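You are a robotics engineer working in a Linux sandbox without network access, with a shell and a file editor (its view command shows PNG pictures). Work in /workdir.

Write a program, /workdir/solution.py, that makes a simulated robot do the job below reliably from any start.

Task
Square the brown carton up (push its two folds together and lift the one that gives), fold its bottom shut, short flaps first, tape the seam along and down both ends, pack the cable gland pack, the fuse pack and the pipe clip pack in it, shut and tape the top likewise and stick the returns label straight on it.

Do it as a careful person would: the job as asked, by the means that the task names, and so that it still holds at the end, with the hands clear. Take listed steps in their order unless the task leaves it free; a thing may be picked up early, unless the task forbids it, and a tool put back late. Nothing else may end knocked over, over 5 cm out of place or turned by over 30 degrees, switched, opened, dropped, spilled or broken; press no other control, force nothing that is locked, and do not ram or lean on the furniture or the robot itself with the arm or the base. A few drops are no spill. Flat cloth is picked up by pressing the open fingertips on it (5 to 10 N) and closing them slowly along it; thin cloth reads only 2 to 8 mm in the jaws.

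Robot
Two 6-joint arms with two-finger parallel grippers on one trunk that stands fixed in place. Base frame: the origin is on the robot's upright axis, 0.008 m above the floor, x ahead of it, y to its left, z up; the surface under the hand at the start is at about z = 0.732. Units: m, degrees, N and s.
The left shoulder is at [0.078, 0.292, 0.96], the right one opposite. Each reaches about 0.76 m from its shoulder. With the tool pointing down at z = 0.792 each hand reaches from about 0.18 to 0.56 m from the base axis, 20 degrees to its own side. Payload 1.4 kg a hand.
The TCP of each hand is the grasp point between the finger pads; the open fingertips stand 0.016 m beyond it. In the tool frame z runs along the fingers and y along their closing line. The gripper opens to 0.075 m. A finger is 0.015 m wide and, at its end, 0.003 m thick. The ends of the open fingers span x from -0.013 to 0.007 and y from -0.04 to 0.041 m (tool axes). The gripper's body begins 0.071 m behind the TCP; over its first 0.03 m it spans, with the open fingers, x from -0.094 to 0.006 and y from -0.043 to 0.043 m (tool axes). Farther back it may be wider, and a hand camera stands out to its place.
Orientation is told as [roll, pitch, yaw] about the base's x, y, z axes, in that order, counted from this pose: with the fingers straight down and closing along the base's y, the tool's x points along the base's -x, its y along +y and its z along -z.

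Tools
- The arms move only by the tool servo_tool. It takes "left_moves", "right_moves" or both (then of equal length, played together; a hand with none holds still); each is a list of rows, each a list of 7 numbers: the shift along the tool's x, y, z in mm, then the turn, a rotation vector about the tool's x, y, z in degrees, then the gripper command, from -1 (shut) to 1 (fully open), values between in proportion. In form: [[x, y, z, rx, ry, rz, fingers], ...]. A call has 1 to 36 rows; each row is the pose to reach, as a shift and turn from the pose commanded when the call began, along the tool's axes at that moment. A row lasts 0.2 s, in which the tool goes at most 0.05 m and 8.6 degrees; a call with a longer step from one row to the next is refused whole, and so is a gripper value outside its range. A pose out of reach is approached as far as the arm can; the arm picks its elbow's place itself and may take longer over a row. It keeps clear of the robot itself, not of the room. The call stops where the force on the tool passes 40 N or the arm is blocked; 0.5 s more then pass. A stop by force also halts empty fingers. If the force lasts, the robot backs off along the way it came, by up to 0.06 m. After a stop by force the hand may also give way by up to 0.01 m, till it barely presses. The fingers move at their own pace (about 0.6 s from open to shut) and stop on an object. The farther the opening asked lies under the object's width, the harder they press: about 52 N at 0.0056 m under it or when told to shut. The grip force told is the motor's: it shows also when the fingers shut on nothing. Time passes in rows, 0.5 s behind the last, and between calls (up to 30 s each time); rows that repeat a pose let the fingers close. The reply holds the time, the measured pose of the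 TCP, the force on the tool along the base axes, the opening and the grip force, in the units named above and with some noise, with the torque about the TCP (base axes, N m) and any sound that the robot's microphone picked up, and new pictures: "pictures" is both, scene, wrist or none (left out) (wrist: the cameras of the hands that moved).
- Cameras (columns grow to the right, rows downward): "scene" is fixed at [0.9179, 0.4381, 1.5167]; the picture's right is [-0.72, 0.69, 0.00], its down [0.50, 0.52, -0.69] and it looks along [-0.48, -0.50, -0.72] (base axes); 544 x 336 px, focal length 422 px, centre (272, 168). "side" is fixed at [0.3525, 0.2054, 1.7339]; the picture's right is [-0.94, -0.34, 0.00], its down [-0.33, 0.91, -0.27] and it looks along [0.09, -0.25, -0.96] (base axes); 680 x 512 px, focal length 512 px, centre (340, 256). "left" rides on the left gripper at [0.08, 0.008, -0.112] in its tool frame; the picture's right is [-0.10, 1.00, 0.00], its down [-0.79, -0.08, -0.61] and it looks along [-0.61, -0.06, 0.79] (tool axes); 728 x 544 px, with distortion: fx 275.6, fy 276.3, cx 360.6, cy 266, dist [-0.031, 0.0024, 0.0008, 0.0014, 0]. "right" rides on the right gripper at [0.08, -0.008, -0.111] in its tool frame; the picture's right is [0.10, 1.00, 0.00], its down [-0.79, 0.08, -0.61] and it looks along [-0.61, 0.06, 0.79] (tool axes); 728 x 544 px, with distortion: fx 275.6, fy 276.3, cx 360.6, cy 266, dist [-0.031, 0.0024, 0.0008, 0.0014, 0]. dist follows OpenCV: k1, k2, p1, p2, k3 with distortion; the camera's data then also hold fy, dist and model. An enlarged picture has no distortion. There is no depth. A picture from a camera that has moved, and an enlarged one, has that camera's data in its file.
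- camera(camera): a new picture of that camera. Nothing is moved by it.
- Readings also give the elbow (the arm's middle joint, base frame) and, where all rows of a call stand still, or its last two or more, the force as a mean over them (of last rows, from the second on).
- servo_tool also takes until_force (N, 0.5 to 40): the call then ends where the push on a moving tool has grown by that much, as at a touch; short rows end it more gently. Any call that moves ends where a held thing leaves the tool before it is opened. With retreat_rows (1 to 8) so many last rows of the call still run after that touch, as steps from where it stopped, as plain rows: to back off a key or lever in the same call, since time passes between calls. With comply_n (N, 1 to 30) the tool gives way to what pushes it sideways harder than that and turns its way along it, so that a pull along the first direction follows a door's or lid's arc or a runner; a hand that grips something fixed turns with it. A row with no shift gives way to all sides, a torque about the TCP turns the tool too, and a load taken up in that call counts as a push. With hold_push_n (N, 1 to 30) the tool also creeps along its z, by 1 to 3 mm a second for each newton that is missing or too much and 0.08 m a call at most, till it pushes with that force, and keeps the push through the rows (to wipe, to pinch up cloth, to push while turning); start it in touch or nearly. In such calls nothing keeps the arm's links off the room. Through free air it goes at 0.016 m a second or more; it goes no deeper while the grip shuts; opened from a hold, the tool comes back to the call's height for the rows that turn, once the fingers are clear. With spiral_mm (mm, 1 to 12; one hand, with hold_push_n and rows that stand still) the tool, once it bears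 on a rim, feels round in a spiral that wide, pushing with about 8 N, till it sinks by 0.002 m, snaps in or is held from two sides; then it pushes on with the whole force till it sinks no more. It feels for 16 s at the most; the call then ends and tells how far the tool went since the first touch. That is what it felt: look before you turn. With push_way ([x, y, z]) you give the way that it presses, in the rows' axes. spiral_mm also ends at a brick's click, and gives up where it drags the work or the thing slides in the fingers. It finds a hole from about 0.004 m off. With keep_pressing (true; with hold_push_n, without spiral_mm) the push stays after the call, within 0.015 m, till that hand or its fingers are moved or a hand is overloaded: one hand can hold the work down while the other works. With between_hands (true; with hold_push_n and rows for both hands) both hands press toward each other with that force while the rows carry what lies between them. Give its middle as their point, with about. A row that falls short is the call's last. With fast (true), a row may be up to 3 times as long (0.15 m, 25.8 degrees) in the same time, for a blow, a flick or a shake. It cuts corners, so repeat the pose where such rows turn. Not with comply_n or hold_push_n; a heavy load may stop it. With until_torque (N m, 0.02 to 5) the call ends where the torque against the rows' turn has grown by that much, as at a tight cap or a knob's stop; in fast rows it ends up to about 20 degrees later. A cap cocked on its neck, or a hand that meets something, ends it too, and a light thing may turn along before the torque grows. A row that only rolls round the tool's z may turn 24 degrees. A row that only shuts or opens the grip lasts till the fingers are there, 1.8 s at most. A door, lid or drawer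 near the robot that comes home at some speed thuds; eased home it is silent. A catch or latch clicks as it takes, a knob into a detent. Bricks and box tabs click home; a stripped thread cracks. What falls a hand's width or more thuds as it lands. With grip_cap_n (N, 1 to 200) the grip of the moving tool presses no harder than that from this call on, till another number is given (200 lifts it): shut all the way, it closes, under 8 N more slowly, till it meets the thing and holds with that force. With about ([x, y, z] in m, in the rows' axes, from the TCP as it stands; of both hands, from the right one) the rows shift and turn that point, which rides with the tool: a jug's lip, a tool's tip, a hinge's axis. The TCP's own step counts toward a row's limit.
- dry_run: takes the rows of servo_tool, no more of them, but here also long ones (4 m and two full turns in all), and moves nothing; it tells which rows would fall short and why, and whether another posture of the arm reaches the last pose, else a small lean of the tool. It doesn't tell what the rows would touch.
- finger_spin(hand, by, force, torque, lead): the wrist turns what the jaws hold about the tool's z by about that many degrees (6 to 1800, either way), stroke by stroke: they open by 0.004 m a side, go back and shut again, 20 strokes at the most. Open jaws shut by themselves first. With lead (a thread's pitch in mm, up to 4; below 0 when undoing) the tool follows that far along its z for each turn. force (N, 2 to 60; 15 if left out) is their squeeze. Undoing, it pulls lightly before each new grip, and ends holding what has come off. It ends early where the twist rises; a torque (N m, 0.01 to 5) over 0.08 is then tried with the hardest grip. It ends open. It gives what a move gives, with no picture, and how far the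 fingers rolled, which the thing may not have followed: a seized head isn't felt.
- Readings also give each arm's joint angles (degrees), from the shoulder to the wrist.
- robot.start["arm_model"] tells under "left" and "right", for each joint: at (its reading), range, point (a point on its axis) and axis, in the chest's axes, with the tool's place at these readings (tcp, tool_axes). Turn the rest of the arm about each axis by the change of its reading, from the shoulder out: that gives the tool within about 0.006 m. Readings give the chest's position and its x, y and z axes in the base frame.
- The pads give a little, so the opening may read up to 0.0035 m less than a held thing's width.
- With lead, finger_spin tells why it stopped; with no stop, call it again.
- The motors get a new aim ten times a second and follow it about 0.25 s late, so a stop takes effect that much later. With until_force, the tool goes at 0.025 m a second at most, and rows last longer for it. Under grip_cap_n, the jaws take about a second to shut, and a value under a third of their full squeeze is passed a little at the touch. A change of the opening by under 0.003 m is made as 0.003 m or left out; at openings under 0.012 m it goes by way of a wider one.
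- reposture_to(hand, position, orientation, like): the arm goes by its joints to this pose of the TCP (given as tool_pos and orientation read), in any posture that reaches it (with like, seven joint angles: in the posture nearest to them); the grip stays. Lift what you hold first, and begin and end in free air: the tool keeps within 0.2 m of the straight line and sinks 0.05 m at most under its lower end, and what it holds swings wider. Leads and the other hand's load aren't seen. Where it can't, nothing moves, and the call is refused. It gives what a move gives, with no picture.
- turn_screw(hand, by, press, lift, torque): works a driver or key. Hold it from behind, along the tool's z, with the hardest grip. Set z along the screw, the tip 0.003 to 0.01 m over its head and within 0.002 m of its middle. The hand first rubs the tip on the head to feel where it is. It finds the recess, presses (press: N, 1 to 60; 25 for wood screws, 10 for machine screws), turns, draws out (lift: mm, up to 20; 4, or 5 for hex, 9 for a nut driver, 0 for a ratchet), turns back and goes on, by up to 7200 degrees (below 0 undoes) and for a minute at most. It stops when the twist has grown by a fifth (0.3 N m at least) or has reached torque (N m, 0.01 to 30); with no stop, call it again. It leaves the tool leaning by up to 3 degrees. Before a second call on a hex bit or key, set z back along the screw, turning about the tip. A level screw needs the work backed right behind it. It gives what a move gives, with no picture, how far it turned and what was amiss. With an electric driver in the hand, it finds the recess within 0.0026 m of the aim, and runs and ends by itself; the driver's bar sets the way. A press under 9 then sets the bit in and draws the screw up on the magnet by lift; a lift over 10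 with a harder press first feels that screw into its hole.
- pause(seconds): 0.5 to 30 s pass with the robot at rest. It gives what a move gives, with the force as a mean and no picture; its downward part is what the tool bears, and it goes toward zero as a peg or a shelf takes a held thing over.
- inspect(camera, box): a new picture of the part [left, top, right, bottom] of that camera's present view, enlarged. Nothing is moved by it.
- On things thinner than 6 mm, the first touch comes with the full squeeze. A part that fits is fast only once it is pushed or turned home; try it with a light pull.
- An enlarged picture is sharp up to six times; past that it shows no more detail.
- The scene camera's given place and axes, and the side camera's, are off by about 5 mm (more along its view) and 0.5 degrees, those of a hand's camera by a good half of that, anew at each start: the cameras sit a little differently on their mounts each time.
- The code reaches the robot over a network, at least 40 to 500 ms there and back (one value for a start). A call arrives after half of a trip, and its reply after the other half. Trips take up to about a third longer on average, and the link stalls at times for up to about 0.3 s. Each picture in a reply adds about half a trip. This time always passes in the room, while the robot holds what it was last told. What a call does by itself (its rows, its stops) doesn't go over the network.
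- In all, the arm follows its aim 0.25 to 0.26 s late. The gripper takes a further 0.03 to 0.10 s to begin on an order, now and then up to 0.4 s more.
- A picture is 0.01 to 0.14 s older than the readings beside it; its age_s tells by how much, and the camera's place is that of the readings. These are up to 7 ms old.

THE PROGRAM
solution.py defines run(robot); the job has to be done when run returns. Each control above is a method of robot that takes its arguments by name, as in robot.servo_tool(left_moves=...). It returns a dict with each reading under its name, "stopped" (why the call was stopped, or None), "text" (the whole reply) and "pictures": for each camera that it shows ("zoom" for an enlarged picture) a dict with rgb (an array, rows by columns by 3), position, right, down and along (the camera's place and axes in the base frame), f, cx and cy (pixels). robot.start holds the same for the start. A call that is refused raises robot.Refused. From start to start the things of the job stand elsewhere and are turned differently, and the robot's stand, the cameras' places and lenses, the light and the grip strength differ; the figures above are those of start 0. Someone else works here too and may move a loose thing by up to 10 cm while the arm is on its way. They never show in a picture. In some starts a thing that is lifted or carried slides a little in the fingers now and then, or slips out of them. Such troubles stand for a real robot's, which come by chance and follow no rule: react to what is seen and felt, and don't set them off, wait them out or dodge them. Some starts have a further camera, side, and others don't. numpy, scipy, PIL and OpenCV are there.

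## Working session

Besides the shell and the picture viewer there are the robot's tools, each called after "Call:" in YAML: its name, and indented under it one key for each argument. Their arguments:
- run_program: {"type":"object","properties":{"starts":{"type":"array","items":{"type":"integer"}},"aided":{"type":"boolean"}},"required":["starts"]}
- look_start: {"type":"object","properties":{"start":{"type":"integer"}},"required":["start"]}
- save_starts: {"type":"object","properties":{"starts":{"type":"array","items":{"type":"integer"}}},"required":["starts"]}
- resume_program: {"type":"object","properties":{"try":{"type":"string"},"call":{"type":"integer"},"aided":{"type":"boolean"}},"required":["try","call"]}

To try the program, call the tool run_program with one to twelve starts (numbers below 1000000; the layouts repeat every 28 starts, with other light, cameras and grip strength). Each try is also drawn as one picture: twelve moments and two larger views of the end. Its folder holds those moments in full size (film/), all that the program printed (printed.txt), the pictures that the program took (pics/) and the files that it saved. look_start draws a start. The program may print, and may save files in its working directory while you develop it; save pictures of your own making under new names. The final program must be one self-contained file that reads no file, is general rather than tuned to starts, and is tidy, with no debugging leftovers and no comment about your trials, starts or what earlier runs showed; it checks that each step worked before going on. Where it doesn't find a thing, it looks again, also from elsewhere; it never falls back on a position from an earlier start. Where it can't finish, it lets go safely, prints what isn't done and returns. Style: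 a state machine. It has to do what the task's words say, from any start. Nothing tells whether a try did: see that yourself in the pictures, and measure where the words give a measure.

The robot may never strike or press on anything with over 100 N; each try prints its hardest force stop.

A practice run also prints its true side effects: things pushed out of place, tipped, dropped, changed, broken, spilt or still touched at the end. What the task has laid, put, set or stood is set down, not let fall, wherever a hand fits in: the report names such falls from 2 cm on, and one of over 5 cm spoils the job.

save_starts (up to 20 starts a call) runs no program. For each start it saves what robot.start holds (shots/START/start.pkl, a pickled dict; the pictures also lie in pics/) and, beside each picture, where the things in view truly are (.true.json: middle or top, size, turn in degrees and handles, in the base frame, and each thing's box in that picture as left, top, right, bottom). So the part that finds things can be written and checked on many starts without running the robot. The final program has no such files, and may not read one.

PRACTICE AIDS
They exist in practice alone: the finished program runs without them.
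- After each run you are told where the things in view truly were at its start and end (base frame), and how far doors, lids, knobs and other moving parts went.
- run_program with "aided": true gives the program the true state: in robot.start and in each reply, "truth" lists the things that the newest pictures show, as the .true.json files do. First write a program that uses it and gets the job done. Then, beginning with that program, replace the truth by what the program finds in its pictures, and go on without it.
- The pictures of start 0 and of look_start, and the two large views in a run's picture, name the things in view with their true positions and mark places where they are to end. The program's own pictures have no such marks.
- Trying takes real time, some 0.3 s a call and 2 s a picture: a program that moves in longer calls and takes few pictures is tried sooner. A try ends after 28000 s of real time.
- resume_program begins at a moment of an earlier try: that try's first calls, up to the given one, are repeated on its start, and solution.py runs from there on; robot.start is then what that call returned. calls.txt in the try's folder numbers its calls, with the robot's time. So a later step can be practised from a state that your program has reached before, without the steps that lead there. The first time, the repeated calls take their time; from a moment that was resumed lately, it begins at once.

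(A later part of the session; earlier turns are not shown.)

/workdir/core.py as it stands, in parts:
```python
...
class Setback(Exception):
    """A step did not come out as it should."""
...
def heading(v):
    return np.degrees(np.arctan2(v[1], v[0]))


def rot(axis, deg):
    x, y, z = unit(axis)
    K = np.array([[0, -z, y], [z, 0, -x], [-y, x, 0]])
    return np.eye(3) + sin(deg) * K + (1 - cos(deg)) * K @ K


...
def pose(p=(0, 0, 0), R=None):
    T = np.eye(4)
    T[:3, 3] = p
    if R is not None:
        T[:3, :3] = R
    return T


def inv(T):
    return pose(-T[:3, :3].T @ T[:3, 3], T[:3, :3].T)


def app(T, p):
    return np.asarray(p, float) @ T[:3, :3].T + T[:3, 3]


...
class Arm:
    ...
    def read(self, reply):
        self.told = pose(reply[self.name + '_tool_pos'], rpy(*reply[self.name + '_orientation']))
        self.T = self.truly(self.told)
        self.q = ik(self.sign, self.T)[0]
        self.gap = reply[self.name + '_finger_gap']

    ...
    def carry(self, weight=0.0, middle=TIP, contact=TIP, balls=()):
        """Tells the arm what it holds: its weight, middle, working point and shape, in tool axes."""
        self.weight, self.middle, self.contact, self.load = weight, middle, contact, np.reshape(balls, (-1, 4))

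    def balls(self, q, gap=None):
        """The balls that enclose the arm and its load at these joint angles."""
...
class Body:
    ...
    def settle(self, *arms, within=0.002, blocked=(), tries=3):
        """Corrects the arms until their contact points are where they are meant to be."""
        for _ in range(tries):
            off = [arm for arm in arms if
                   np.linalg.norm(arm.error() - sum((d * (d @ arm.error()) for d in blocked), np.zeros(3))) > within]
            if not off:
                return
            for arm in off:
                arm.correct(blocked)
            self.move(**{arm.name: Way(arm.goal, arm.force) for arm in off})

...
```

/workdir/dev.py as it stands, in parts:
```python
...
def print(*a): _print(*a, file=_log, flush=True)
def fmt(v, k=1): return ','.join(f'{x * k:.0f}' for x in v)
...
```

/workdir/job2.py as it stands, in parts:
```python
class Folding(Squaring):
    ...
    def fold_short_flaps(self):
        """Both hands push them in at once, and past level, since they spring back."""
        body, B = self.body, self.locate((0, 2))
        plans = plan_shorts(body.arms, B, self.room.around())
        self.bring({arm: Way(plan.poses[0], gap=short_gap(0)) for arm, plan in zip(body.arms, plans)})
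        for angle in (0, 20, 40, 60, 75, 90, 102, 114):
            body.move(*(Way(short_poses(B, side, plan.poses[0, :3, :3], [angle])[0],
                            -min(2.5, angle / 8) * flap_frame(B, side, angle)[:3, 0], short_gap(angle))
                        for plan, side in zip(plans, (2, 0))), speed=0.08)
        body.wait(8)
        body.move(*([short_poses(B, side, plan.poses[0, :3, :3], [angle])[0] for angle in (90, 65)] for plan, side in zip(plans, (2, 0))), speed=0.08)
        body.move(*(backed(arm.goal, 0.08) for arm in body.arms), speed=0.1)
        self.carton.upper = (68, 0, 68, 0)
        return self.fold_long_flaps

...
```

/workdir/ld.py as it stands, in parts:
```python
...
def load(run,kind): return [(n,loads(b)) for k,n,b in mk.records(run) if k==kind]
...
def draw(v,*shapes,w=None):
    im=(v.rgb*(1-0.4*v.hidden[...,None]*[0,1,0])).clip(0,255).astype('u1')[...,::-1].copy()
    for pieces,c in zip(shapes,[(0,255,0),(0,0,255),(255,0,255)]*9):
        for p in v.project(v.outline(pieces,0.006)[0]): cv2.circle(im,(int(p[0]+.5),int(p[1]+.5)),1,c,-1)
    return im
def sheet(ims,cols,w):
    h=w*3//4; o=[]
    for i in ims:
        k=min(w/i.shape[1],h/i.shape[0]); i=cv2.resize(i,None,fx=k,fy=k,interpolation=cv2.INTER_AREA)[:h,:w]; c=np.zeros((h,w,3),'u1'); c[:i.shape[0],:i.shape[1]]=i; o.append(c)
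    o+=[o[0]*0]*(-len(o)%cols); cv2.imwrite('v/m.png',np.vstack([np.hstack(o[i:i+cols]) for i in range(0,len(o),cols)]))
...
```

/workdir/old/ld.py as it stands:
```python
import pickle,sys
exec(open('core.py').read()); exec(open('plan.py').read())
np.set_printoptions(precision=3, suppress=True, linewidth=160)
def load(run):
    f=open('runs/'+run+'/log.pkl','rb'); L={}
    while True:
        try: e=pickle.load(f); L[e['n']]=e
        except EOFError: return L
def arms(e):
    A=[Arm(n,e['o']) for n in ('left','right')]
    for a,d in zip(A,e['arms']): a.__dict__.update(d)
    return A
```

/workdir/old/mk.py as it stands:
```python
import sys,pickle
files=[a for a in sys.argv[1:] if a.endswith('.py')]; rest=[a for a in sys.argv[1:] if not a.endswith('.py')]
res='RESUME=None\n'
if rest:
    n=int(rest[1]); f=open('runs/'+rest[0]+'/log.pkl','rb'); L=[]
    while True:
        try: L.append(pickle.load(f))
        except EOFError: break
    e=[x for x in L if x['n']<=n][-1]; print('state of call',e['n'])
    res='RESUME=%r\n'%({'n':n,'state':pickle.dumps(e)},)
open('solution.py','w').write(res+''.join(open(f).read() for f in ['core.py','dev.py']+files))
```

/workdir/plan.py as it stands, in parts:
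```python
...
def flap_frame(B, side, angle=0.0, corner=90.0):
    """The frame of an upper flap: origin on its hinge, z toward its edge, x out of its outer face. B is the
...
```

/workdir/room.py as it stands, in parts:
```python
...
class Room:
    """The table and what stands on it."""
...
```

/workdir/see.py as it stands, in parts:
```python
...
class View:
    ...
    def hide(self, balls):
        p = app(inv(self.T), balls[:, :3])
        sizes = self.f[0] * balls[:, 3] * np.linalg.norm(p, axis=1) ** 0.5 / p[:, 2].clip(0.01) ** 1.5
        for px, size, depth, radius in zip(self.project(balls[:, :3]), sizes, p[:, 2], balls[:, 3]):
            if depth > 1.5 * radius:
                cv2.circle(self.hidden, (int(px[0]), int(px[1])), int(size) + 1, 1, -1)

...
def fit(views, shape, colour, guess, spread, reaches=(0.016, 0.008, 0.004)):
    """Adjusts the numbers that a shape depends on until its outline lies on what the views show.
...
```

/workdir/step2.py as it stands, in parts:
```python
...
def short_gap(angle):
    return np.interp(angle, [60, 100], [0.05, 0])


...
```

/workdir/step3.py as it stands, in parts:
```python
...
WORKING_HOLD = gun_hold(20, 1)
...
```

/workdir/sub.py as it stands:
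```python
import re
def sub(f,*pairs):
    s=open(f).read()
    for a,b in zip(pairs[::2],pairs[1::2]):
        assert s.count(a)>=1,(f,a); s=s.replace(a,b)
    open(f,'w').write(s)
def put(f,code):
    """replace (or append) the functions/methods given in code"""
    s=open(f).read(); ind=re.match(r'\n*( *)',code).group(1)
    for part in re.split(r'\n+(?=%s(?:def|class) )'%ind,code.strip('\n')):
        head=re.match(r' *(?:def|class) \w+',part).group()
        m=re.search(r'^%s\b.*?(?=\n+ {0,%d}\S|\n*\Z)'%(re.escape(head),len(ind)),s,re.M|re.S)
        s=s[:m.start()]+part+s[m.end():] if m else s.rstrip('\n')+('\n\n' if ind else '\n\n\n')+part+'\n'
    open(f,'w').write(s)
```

View /workdir/runs/068_start47/film.png

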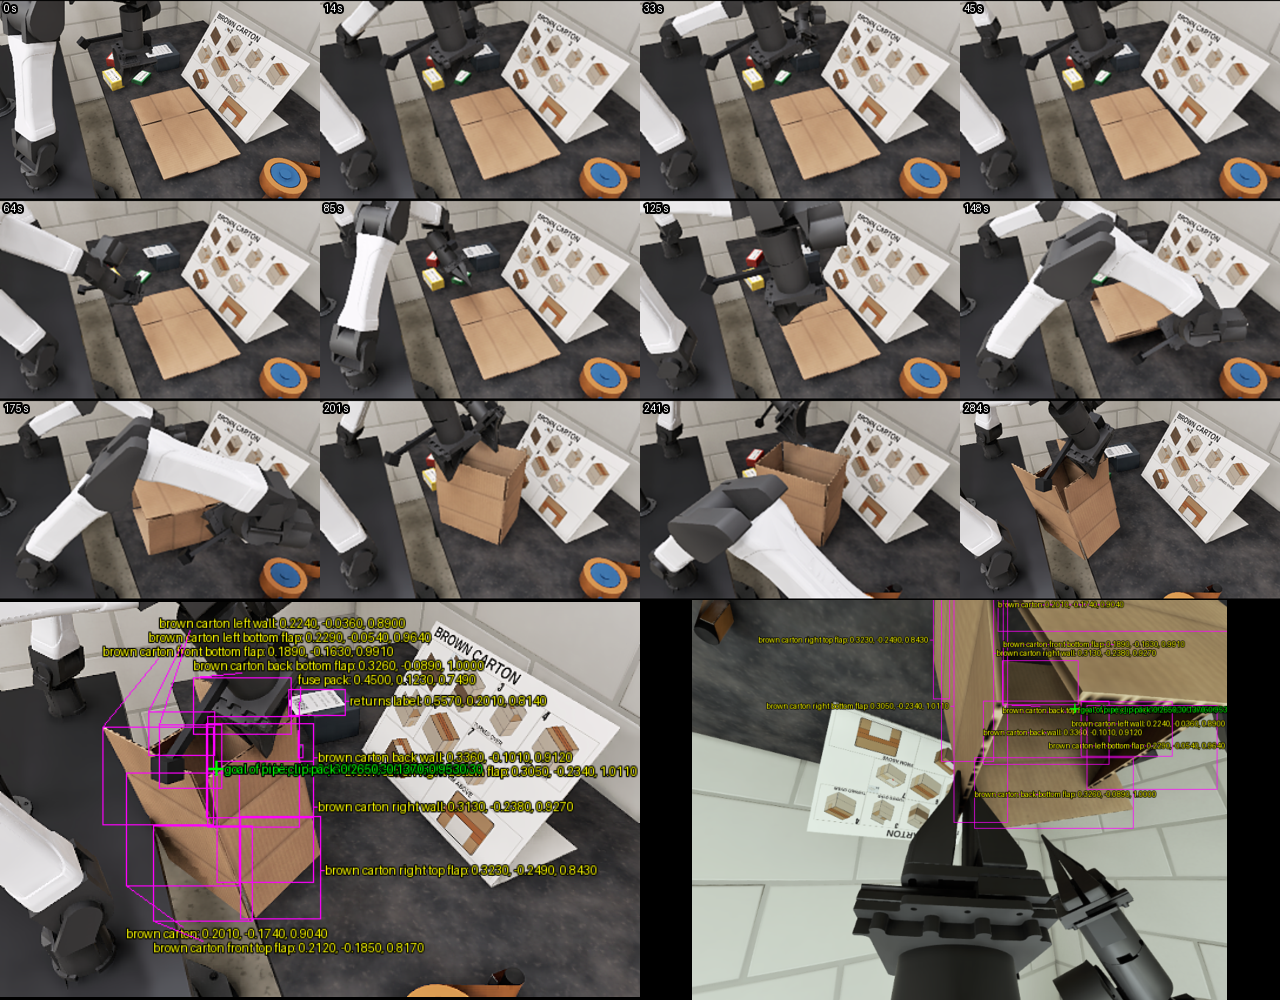

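```bash
cd /workdir && ./lg 066_47 fold_short_flaps fold_long_flaps peFg
```

```text
= 146 fold_short_flaps 214s wall 89  @431,-138,866 y-50 t90 | ~ carton True 4 share 0.73 426,-134,865 y-48.3 c89 2,0,3,0 w89 @431,-138,866 y-50 t90 | 153 fold_short_flaps lp377,-51,979 1,1,-0 F1,-2,-3 g50 rp497,-196,976 1,-1,0 F0,1,-2 g50 | 154 lp386,-61,974 -4,5,-4 F2,-3,-2 g50 rp489,-186,970 7,-7,-3 F-2,3,-2 g50 lb11 rb9 @430,-136,866 | 155 lp398,-75,967 -3,5,-1 F3,-4,-5 g50 rp480,-175,965 10,-8,1 F-3,4,-3 g50 lb31 rb26 @430,-135,866 | 156 lp408,-87,952 -2,3,-2 F3,-3,-5 g50 rp468,-160,950 6,-4,0 F-2,2,-2 g50 lb56 rb54 | 157 lp408,-90,932 1,1,-5 F1,-1,-5 g31 rp466,-160,937 4,-1,3 F-1,1,-5 g32 lb79 rb70 @431,-134,866 | 158 lp403,-89,913 2,1,-5 F0,0,-5 g12 rp465,-163,911 0,2,-6 F-1,-1,-2 g12 lb96 rb96 y-51 | 159 lp395,-82,893 -1,5,-10 F-1,1,-3 g0 rp468,-169,896 -1,1,-7 F0,-1,-2 g0 lb114 rb108 @430,-134,866 | 160 lp391,-77,881 -2,8,-11 F-1,1,-3 g0 rp471,-173,886 -1,0,-6 F1,-2,-2 g0 lb129 rb118 | 162 lp409,-91,949 -1,0,0 F0,0,-0 g0 rp461,-158,942 -1,-1,-3 F0,0,1 g0 lb77 rb71 | 163 lp398,-39,1007 -1,1,-3 F-1,1,3 g0 rp441,-191,1013 -1,1,-1 F-1,-1,3 g0 rb70
```

```bash
cd /workdir && python3 - <<'E'
from sub import *
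sub('job2.py',"""                            -min(2.5, angle / 8) * flap_frame(B, side, angle)[:3, 0], short_gap(angle))
                        for plan, side in zip(plans, (2, 0))), speed=0.08)
""","""                            -force * flap_frame(B, side, angle)[:3, 0], short_gap(angle))
                        for plan, side in zip(plans, (2, 0))), speed=0.08)
            if not body.settle(*body.arms, within=0.012):
                raise Setback('a short flap does not follow')
""","for angle in (0, 20, 40, 60, 75, 90, 102, 114):","for angle, force in ((0, 0), (20, 3.5), (40, 4.5), (60, 4.5), (75, 4), (90, 3), (102, 2.5), (114, 2.5)):")
sub('core.py','''        """Corrects the arms until their contact points are where they are meant to be."""
        for _ in range(tries):''','''        """Corrects the arms until their contact points are where they are meant to be. Returns whether they are."""
        for left in range(tries, -1, -1):''',"""            if not off:
                return
""","""            if not off or not left:
                return not off
""")
E
python3 mk.py 068_start47 fold_short_flaps
```

```text
resume 068_start47 122
```

Call:
resume_program:
  try: "068_start47"
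  call: 122
  aided: true

```text
start 47: the program ran to its end; ended at 488 s after 158 calls; force stops 0; side effects: none; picture: runs/069_start47/film.png
truly, at the start (base frame, m): brown carton middle [0.483, -0.108, 0.741], turned -93.0 degrees; cable gland pack middle [0.333, 0.147, 0.759], turned -81.0 degrees; brown carton inside top [0.438, -0.106, 0.818], turned -93.0 degrees; fuse pack middle [0.45, 0.123, 0.749], turned -141.0 degrees; pipe clip pack middle [0.387, 0.307, 0.758], turned -129.0 degrees; returns label middle [0.557, 0.201, 0.814], turned -91.0 degrees; brown carton left bottom flap middle [0.399, -0.069, 0.747], turned to 0.0 degrees (shut 90.0, open 0.0); brown carton front bottom flap middle [0.394, -0.104, 0.741], turned to 0.0 degrees (shut 90.0, open 0.0); brown carton back bottom flap middle [0.387, -0.254, 0.75], turned to 0.0 degrees (shut 90.0, open 0.0); brown carton left wall middle [0.484, -0.073, 0.747], turned to 2.0 degrees (shut 90.0, open 0.0); brown carton right bottom flap middle [0.389, -0.289, 0.744], turned to -0.0 degrees (shut 90.0, open 0.0); brown carton back wall middle [0.476, -0.258, 0.75], turned to 178.0 degrees (shut 90.0, open 0.0); brown carton right wall middle [0.474, -0.293, 0.744], turned to 2.0 degrees (shut 90.0, open 0.0); brown carton left top flap middle [0.569, -0.077, 0.747], turned to 0.0 degrees (shut 90.0, open 0.0); brown carton front top flap middle [0.571, -0.112, 0.741], turned to 0.0 degrees (shut 90.0, open 0.0); brown carton back top flap middle [0.565, -0.262, 0.75], turned to 0.0 degrees (shut 90.0, open 0.0)
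truly, at the end (base frame, m): brown carton middle [0.344, -0.2, 0.866], turned -58.0 degrees; cable gland pack middle [0.333, 0.147, 0.759], turned -81.0 degrees; brown carton inside top [0.408, -0.159, 0.91], turned -58.0 degrees; fuse pack middle [0.45, 0.123, 0.749], turned -141.0 degrees; pipe clip pack middle [0.387, 0.307, 0.758], turned -129.0 degrees; returns label middle [0.557, 0.201, 0.814], turned -91.0 degrees; brown carton front bottom flap middle [0.369, -0.184, 0.94], turned to 52.5 degrees (shut 90.0, open 0.0); brown carton right bottom flap middle [0.449, -0.222, 0.914], turned to 87.6 degrees (shut 90.0, open 0.0); brown carton front top flap middle [0.344, -0.2, 0.777], turned to 0.4 degrees (shut 90.0, open 0.0); brown carton right wall middle [0.469, -0.254, 0.866], turned to 89.3 degrees (shut 90.0, open 0.0); brown carton left bottom flap middle [0.369, -0.097, 0.914], turned to 87.6 degrees (shut 90.0, open 0.0); brown carton back bottom flap middle [0.449, -0.135, 0.94], turned to 52.5 degrees (shut 90.0, open 0.0); brown carton right top flap middle [0.469, -0.254, 0.781], turned to -0.0 degrees (shut 90.0, open 0.0); brown carton left wall middle [0.349, -0.065, 0.866], turned to 89.3 degrees (shut 90.0, open 0.0); brown carton back wall middle [0.474, -0.119, 0.866], turned to 90.7 degrees (shut 90.0, open 0.0); brown carton left top flap middle [0.349, -0.065, 0.781], turned to -0.0 degrees (shut 90.0, open 0.0)
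truly, parts that move: brown carton left bottom flap turns from 90 (shut) to 0 (open) degrees: 0 at the start, 0 to 110.2 on the way, 87.6 at the end; brown carton front bottom flap turns from 90 (shut) to 0 (open) degrees: 0 at the start, 0 to 90.3 on the way, 52.5 at the end; brown carton back bottom flap turns from 90 (shut) to 0 (open) degrees: 0 at the start, -8.1 to 90.3 on the way, 52.5 at the end; brown carton left wall turns from 90 (shut) to 0 (open) degrees: 2 at the start, 2 to 135 on the way, 89.3 at the end; brown carton right bottom flap turns from 90 (shut) to 0 (open) degrees: -0 at the start, -0 to 111.3 on the way, 87.6 at the end; brown carton back wall turns from 90 (shut) to 0 (open) degrees: 178 at the start, 45 to 178 on the way, 90.7 at the end; brown carton right wall turns from 90 (shut) to 0 (open) degrees: 2 at the start, 2 to 135 on the way, 89.3 at the end; brown carton left top flap turns from 90 (shut) to 0 (open) degrees: 0 at the start, 0 to 0 on the way, -0 at the end
```

```bash
cd /workdir && ./lg 069_47 fold_short_flaps take_gun eFg
```

```text
= 122 fold_short_flaps 138s wall 89  @432,-138,866 y-49 t90 | ~ 126 carton True 4 share 0.75 427,-135,865 y-47.9 c88 -1,0,3,0 w89 @432,-138,866 y-49 t90 | 129 fold_short_flaps l0,0,-0 F1,-1,-2 g50 r2,0,0 F1,1,-2 g50 | 130 l-1,2,-1 F2,-3,-2 g50 r5,-3,-3 F-3,3,-1 g50 lb14 rb13 @431,-136,866 | 131 l-2,3,-0 F3,-4,-4 g50 r9,-6,1 F-3,4,-2 g50 lb32 rb27 | 132 l-2,1,-1 F3,-3,-5 g50 r7,-4,1 F-2,2,-4 g50 lb56 rb53 | 133 l0,1,-2 F2,-2,-6 g31 r5,-1,3 F-1,1,-3 g31 lb76 rb69 @431,-134,866 y-50 | 134 l3,0,-3 F0,0,-3 g12 r1,3,0 F0,0,-3 g13 lb94 rb90 @432,-134,866 | 135 l3,0,3 F-1,0,-3 g0 r0,4,-0 F1,-1,-3 g0 w90 lb100 rb101 @432,-135,866 | 136 l4,-1,5 F-1,0,-3 g0 r-1,4,0 F1,-1,-2 g0 lb110 rb111 | 138 l-2,1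,0 F0,0,0 g0 r0,-1,-2 F-1,0,1 g0 lb65 rb69 | 139 l-2,0,-2 F-1,2,3 g0 r-1,1,-1 F-1,-1,3 g0 rb66 | = 139 fold_long_flaps 163s wall 90 lbf=65 rbf=66 @432,-135,866 y-50 t90 | ~ 143 carton True 4 share 0.81 428,-134,865 y-48.9 c90 68,-5,68,2 | 146 fold_long_flaps l0,1,-1 F3,-2,-1 g65 r0,0,-1 F-1,0,2 g0 | 147 l-4,2,-8 F3,-3,-4 g65 r-3,0,-5 F0,0,-2 g0 lb89 rb96 | 148 l0,5,-7 F-2,1,-1 g35 r-2,-1,-5 F0,0,-2 g0 w87 bb7 lb90 @430,-138,866 y-48 | !STOP 149 stopped in row 5 (left hand): the held thing left the tool; the commanded pose is now the measured one | 150 l0,4,-7 F-3,2,-1 g11 r-1,0,-6 F0,0,-3 g0 bb47 ft2 lb89 rb97 @430,-143,866 | 151 grip l-1,4,-9 F-3,2,-1 g4 bb56 lb90 rb98 @431,-142,866 | 152 fold_long_flaps l-3,3,-11 F-2,1,-4 g3 r-1,-1,-1 F-1,0,2 g0 ft2 rb92 @430,-142,867 | 154 r-3,-3,-7 F2,1,-1 g0 fb3 rb91 | 155 settle r-3,-2,3 F1,1,-0 g0 | 156 r-3,-2,2 F2,2,-1 g0 | 157 fold_long_flaps l-4,1,-10 F-4,-1,-2 g3 r4,0,3 F4,3,-1 g0 bb57 fb11 ft2 | 158 l-6,-2,-10 F-6,-3,-2 g3 r9,2,8 F6,5,-3 g0 fb18 @429,-143,867 | 159 l-10,-7,-10 F-7,-4,-2 g3 r8,2,5 F6,5,-2 g0 fb28 ft4 @425,-147,867 y-49 | 160 l-13,-11,-10 F-6,-5,-2 g3 r5,1,1 F7,6,-5 g0 fb38 ft6 lb91 @422,-150,867 | 161 l-13,-10,-10 F-5,-4,-2 g3 r3,-2,-1 F7,6,-7 g0 fb46 rb89 | 162 l-11,-9,-10 F-4,-2,-2 g3 r1,-3,-4 F5,4,-7 g0 fb61 | 163 l-11,-8,-11 F-2,-1,-2 g3 r-2,-5,-8 F3,3,-7 g0 fb77 | 164 l-9,-7,-12 F-1,0,-2 g3 r-4,-4,-9 F1,1,-7 g0 w88 fb90 rb90 | 165 l-5,-2,-12 F-1,2,-2 g3 r1,-2,1 F2,2,-11 g0 ft5 @423,-149,866 | 166 l-2,-1,-4 F4,-3,-2 g50 r0,-1,-2 F1,1,-14 g0 bb32 lb90 @424,-150,865 | 167 l0,0,-3 F-3,2,1 g50 bb31 ft4 @424,-149,866 | 169 l-1,-1,-5 F-1,2,4 g46 | 170 l-6,0,-11 F-1,1,2 g46 bb32 | 171 l-7,0,-10 F-1,-1,-1 g43 bb41 ft6 @422,-150,865 | 172 l-6,1,-8 F-1,-3,-4 g43 bb52 | 173 l-4,1,-5 F0,-2,-6 g44 bb60 bt-2 ft7 @418,-154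,865 y-50 | 174 l-1,1,7 F2,-4,-10 g44 bb64 | 175 l-3,5,-4 F1,-2,-18 g43 r2,1,-1 F0,0,-1 g0 ft6 | 176 r-1,1,1 F-2,-2,3 g0 w89 bb90 bt4 fb53 @413,-158,866 y-57
```

View /workdir/runs/069_start47/film.png

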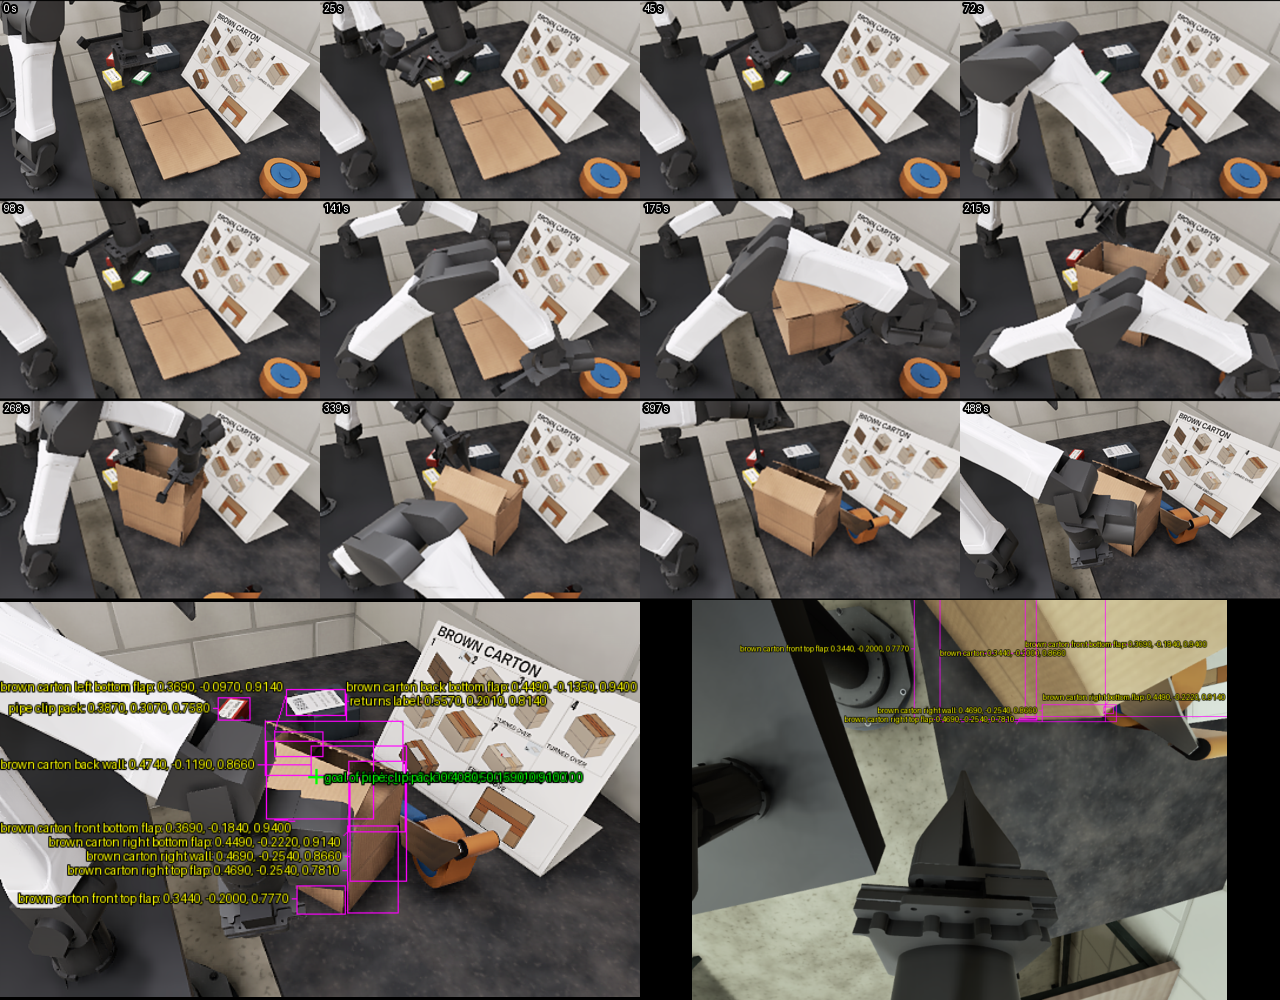

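```bash
cd /workdir && ./lg 069_47 take_gun zz eF | cut -c1-3500; cat sub.py
```

```text
= 176 take_gun 225s wall 89 bbf=90 btf=4 fbf=53 lbf=90 rbf=90 @413,-158,866 y-57 t90 | ~ 179 carton True 3 share 0.67 407,-157,865 y-57.2 c90 90,90,90,90 w89 bb90 bt4 fb53 lb90 rb90 @413,-158,866 y-57 t90 | ~ 181 tape gun True 1 share 0.97 ('426,-522', 39) ('403,-547,768', 39.0) | 182 fetch r-1,-1,-2 F1,0,-1 | 183 settle r-1,1,-3 F0,0,1 | 184 r-2,3,-1 F0,0,1 | 185 r2,-3,1 F0,0,1 | 186 fetch r1,-2,1 F1,0,-0 | 187 grip r-1,0,-1 F1,0,-0 | 188 take_gun r7,3,20 F0,0,-1 | = 190 tape 258s wall 89 bbf=90 btf=4 fbf=53 lbf=90 rbf=90 @413,-158,866 y-57 t90 | 191 roll r-1,-1,-2 F0,0,1 | 192 r0,0,-1 F0,0,0 | 193 r-3,4,1 F0,3,-2 | 194 r-11,12,-2 F0,5,-3 | 195 r-13,13,-6 F-2,4,-0 | 196 r-16,12,-9 F-3,3,1 @412,-158,866 | 197 r-16,12,-10 F-2,3,1 | 198 r-15,12,-9 F-2,3,1 | 199 r-15,12,-11 F-1,3,1 | 200 r-15,12,-9 F-1,3,1 | 201 r2,3,2 F0,0,1 | !STOP 202 stopped in row 2 (right hand): the held thing left the tool; the commanded pose is now the measured one | !SOUND 202 ['thud'] | 202 r0,0,0 F0,0,-4 bb67 lb88 rb88 @411,-159,866 y-58 | 203 r34,-2,36 F-1,0,-3 | 204 r9,-3,12 F-1,0,-4 | 205 r19,-4,19 F0,0,-4 | 206 r18,-2,21 F0,0,-4 | 207 r-13,0,-7 F0,0,-5 | 208 r-33,-1,-37 F1,0,-6 | 209 r5,4,-11 F-1,0,-3 | 210 r0,0,-13 F-2,0,-3 | 211 r0,0,-13 F-2,0,-3 | 212 r-2,-1,-13 F-2,0,-3 | 213 r-2,-1,-15 F-2,0,-2 | 214 r-1,0,-14 F-3,0,-2 | 215 r-1,-1,-14 F-2,0,-3 | 218 tape l11,-21,119 F7,-9,-19 bb52 fb52 @409,-160,866 | = 219 tape_on 298s wall 89 bbf=52 fbf=52 lbf=88 rbf=88 @409,-160,866 y-58 t90 | ~ 222 carton True 3 share 0.64 403,-159,865 y-57.3 c90 90,90,90,90 | 223 roll r-2,-1,-14 F-2,0,-2 | 224 r-2,-1,-13 F0,0,-4 | 225 r-2,-1,-19 F-3,0,-2 | 226 r1,1,-14 F-2,0,-3 | 227 r0,0,-13 F-4,0,-0 | 228 r0,0,-14 F-2,0,-2 |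 229 r0,2,-11 F-3,0,-2 | 230 r-1,-3,-14 F-3,0,-2 | 231 r0,0,-12 F-2,0,-3 | 232 r1,0,-12 F-3,0,-2 | 233 r-1,-1,-14 F-3,-1,-2 | 234 r15,13,13 F-2,0,-2 | 235 r11,4,16 F-3,-1,-3 | 236 r4,-5,8 F-2,-1,-3 | 237 r3,-7,6 F-2,0,-3 | 238 r2,-1,5 F-2,-1,-4 | 240 tape_on l36,-22,60 F-2,4,-16 | 241 roll r5,-28,11 F-1,-1,-5 | 242 r16,-54,19 F0,-1,-5 | 243 r21,-34,20 F0,-1,-5 | 244 r19,-33,16 F0,-1,-5 | 245 r19,-30,14 F0,-1,-5 | 246 r19,-30,13 F0,-1,-5 | 247 r19,-29,13 F0,-1,-5 | 248 r19,-30,13 F-1,-1,-4 | 249 r13,39,-3 F-2,0,-4 | = 251 cut 321s wall 89 bbf=52 fbf=52 lbf=88 rbf=88 @409,-160,866 y-58 t90 | 252 r3,11,4 F-3,-1,-4 | 253 r3,-2,4 F-4,-2,-5 | 254 r1,-3,6 F-3,-1,-4 | 255 r2,-3,4 F-3,-1,-4 | 256 r2,-4,5 F-3,-2,-4 | 257 r2,-4,5 F-3,-2,-4 | 258 cut l18,-25,129 F-3,2,-25 | 262 put r15,-2,38 F-1,0,-3 @344,-200,866 | 263 settle r3,0,6 F-1,0,-3 | 264 r0,2,1 F-1,0,-3 | 265 r1,0,-0 F-1,0,-3 bb52 | 266 put r0,1,0 F-1,0,-3 | 267 r-2,0,-3 F-1,0,-5 | 268 grip r-15,16,-1 F2,-2,-8 fb52 | 269 put r-7,0,-10 F-1,-1,2 bb52 | ~ 270 tape gun False 1 share 0.00 False ('577,-238,789', -93.0) | ~ 272 tape gun False 1 share 0.00 False ('577,-238,789', -93.0) | ~ 274 tape gun False 1 share 0.00 False ('577,-238,789', -93.0) | ~ 276 tape gun False 1 share 0.00 False ('577,-238,789', -93.0) | ~ 278 tape gun False 1 share 0.31 False ('577,-238,789', -93.0) | ~ 280 tape gun False 1 share 0.02 False ('577,-238,789', -93.0) | !SETBACK 280 the tape gun is not to be seen ['cut:1767', 'lay_gun:1708', 'sight:1449', 'seek:1431'] | = end 280 350s wall 89 bbf=52 fbf=52 lbf=88 rbf=88 @409,-160,866 y-58 t90
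import re
def sub(f,*pairs):
    s=open(f).read()
    for a,b in zip(pairs[::2],pairs[1::2]):
        assert s.count(a)>=1,(f,a); s=s.replace(a,b)
    open(f,'w').write(s)
def put(f,code):
    """replace (or append) the functions/methods given in code"""
    s=open(f).read(); ind=re.match(r'\n*( *)',code).group(1)
    for part in re.split(r'\n+(?=%s(?:def|class) )'%ind,code.strip('\n')):
        head=re.match(r' *(?:def|class) \w+',part).group()
        m=re.search(r'^%s\b.*?(?=\n+ {0,%d}\S|\n*\Z)'%(re.escape(head),len(ind)),s,re.M|re.S)
        s=s[:m.start()]+part+s[m.end():] if m else s.rstrip('\n')+('\n\n' if ind else '\n\n\n')+part+'\n'
    open(f,'w').write(s)
```

```bash
cd /workdir && grep -E "^  (18[6-9]|19[0-9]|20[0-3]) " runs/069_start47/log.txt | cut -c1-75; python3 - <<'E'
exec(open('ld.py').read())
for n,e in load('069_start47','move'):
    if 186<=n<=204:
        a=e['arms'][1]; G=a.T@inv(WORKING_HOLD)
        t=e['truth'].get('blue tape gun'); print(n,'blue tape gun' in e['fresh'], fmt(app(G,[-.038,-.003,.029]),1000), {k:t[k] for k in ('centre','yaw','tilt')} if 'blue tape gun' in e['fresh'] else '')
V={n:e for n,e in load('069_start47','view')}
r=Room(); ims=[]
for n in (181,190):
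    v=V[n]['view']; a=V[n]['arms'][1]; ims.append(draw(v,[app(a.T@inv(WORKING_HOLD),p) for p in r.gun.pieces]))
ims+= [draw(V[n]['view']) for n in (216,217)]
sheet(ims,2,640)
E
```

```text
  186 fetch r 377,-589,744 e 1,-2,1 F 1,0,-0 g 50 # wall 89 bbf=90 btf=4 fb
  187 grip r 376,-588,742 e -1,0,-1 F 1,0,-0 g 22 # wall 89 bbf=90 btf=4 fb
  188 take_gun r 550,-497,827 e 7,3,20 F -0,-0,-1 g 22 # wall 89 bbf=90 btf
  189 travel r 490,-291,858 e -4,1,-4 F 1,0,-0 g 21 # wall 89 bbf=90 btf=4 
  191 roll r 481,-276,860 e -1,-1,-2 F 0,0,1 g 21 # wall 89 bbf=90 btf=4 fb
  192 roll r 480,-270,861 e 0,-0,-1 F 0,0,0 g 21 # wall 89 bbf=90 btf=4 fbf
  193 roll r 472,-259,863 e -3,4,1 F 0,3,-2 g 21 # wall 89 bbf=90 btf=4 fbf
  194 roll r 464,-251,860 e -11,12,-2 F 0,5,-3 g 22 # wall 89 bbf=90 btf=4 
  195 roll r 462,-249,863 e -13,13,-6 F -2,4,-0 g 22 # wall 89 bbf=90 btf=4
  196 roll r 459,-251,868 e -16,12,-9 F -3,3,1 g 22 # wall 89 bbf=90 btf=4 
  197 roll r 459,-250,875 e -16,12,-10 F -2,3,1 g 22 # wall 89 bbf=90 btf=4
  198 roll r 460,-250,883 e -15,12,-9 F -2,3,1 g 22 # wall 89 bbf=90 btf=4 
  199 roll r 460,-250,889 e -15,12,-11 F -1,3,1 g 22 # wall 89 bbf=90 btf=4
  200 roll r 460,-250,898 e -15,12,-9 F -1,3,1 g 22 # wall 89 bbf=90 btf=4 
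  201 roll r 477,-259,916 e 2,3,2 F -0,0,1 g 21 # wall 89 bbf=90 btf=4 fbf=
  202 roll r 513,-276,952 e 0,0,0 F -0,0,-4 g 0 # wall 89 bbf=67 fbf=53 lbf
  203 roll r 510,-266,970 e 34,-2,36 F -1,-0,-3 g 0 # wall 89 bbf=67 fbf=53
186 True 398,-550,768 {'centre': [0.403, -0.547, 0.768], 'yaw': 39.0, 'tilt': 0}
187 True 397,-548,766 {'centre': [0.403, -0.547, 0.768], 'yaw': 39.0, 'tilt': 0}
188 True 405,-545,819 {'centre': [0.407, -0.548, 0.773], 'yaw': 40.0, 'tilt': 2}
189 True 507,-314,1008 {'centre': [0.548, -0.29, 1.012], 'yaw': -22.0, 'tilt': 96}
191 True 497,-299,1009 {'centre': [0.536, -0.275, 1.014], 'yaw': -29.0, 'tilt': 95}
192 True 494,-293,1011 {'centre': [0.534, -0.271, 1.015], 'yaw': -29.0, 'tilt': 95}
193 True 488,-284,1012 {'centre': [0.526, -0.265, 1.017], 'yaw': -52.0, 'tilt': 91}
194 True 483,-276,1008 {'centre': [0.522, -0.26, 1.013], 'yaw': -56.0, 'tilt': 90}
195 True 480,-274,1013 {'centre': [0.519, -0.258, 1.017], 'yaw': -60.0, 'tilt': 90}
196 True 478,-274,1017 {'centre': [0.518, -0.259, 1.021], 'yaw': -62.0, 'tilt': 89}
197 True 479,-275,1024 {'centre': [0.518, -0.26, 1.028], 'yaw': -63.0, 'tilt': 89}
198 True 479,-274,1032 {'centre': [0.518, -0.26, 1.036], 'yaw': -64.0, 'tilt': 89}
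199 True 479,-275,1038 {'centre': [0.518, -0.26, 1.042], 'yaw': -64.0, 'tilt': 89}
200 True 479,-275,1047 {'centre': [0.518, -0.26, 1.051], 'yaw': -64.0, 'tilt': 89}
201 True 488,-279,1067 {'centre': [0.519, -0.263, 1.067], 'yaw': -91.0, 'tilt': 83}
202 False 509,-292,1104 
203 False 505,-286,1121 
204 False 491,-284,1100 
```

View /workdir/v/m.png

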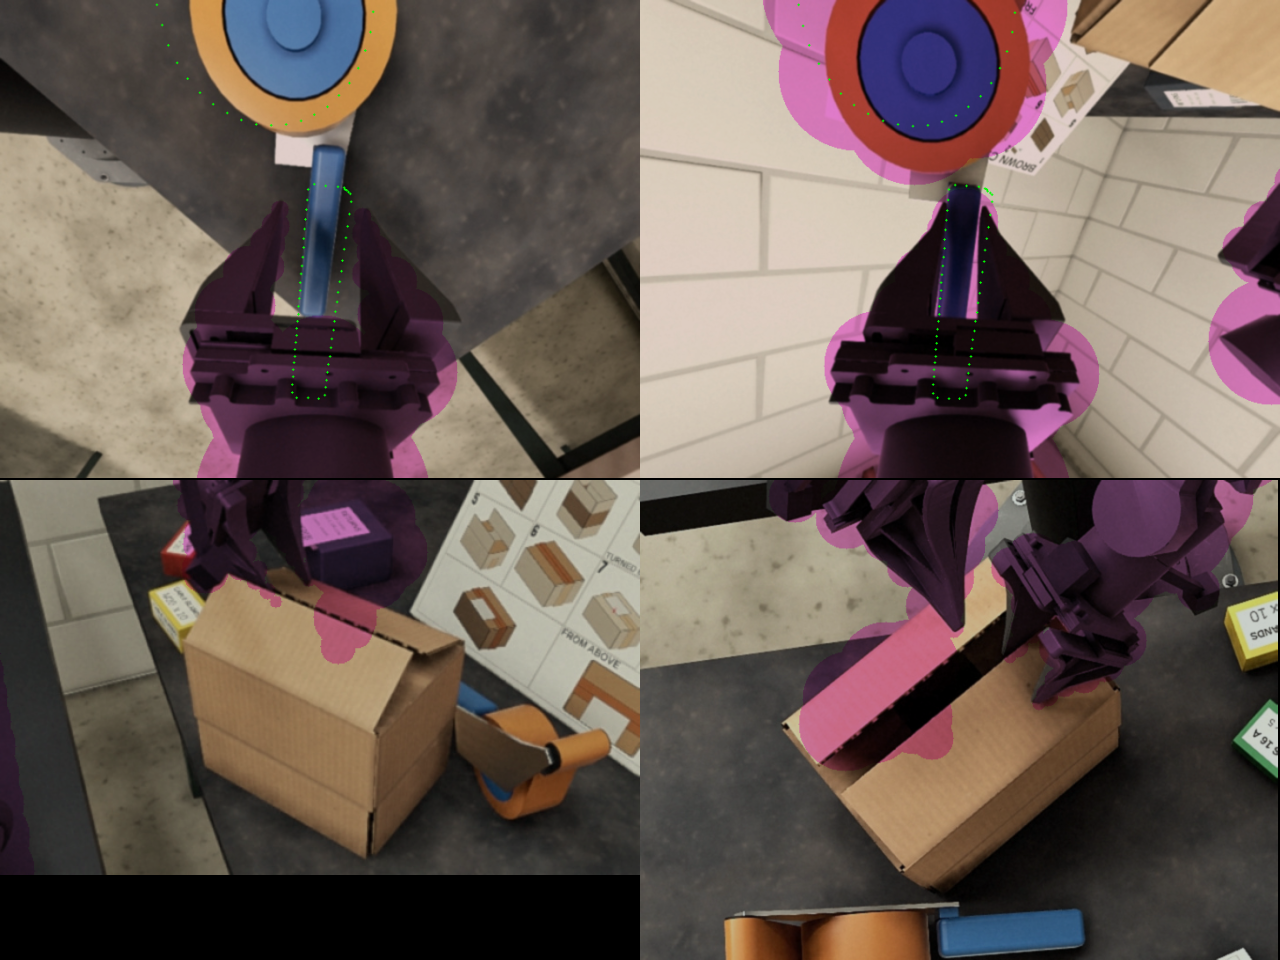

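```bash
cd /workdir
python3 - <<'E'
exec(open('ld.py').read())
V={n:e for n,e in load('069_start47','view')}
r=Room(); e=V[190]; v=e['view']; a=e['arms'][1]; a.carry()
v.hidden[:]=cv2.dilate(np.uint8(v.rgb.max(-1)<1),np.ones((5,5))); v.hide(a.balls(a.q))
def hold(x): return WORKING_HOLD@pose((x[0],x[3],x[1]),rot(Y,x[2]))
def shape(x): return [app(a.T@inv(hold(x)),p) for p in r.gun.pieces]
ims=[]
for g in ((0,0,0,0),(0,-.02,0,0),(0,0,10,0),(0,0,-10,0)):
    x,sh=fit([v],shape,'blue',g,(.02,.02,10,.002),(.016,.008,.004,.002)); G=a.T@inv(hold(x))
    print(x,sh,fmt(app(G,[-.038,-.003,.029]),1000),heading(G[:,0]),np.degrees(np.arccos(G[2,2]))); ims.append(draw(v,shape(x)))
sheet(ims[:2],2,640)
E
```

```text
[ 0.015 -0.036  6.441 -0.004] 0.7446808510638298 542,-287,1012 -25.321274004353583 95.64279044356414
[ 0.015 -0.036  6.369 -0.003] 0.7291666666666666 542,-287,1012 -25.648542349611088 95.57141843794676
[ 0.015 -0.036  6.339 -0.003] 0.7446808510638298 542,-287,1012 -25.785318481654766 95.54173175283061
[ 0.016 -0.034  3.098 -0.001] 0.48936170212765956 540,-291,1012 -42.668420288102176 92.34404970232717
```

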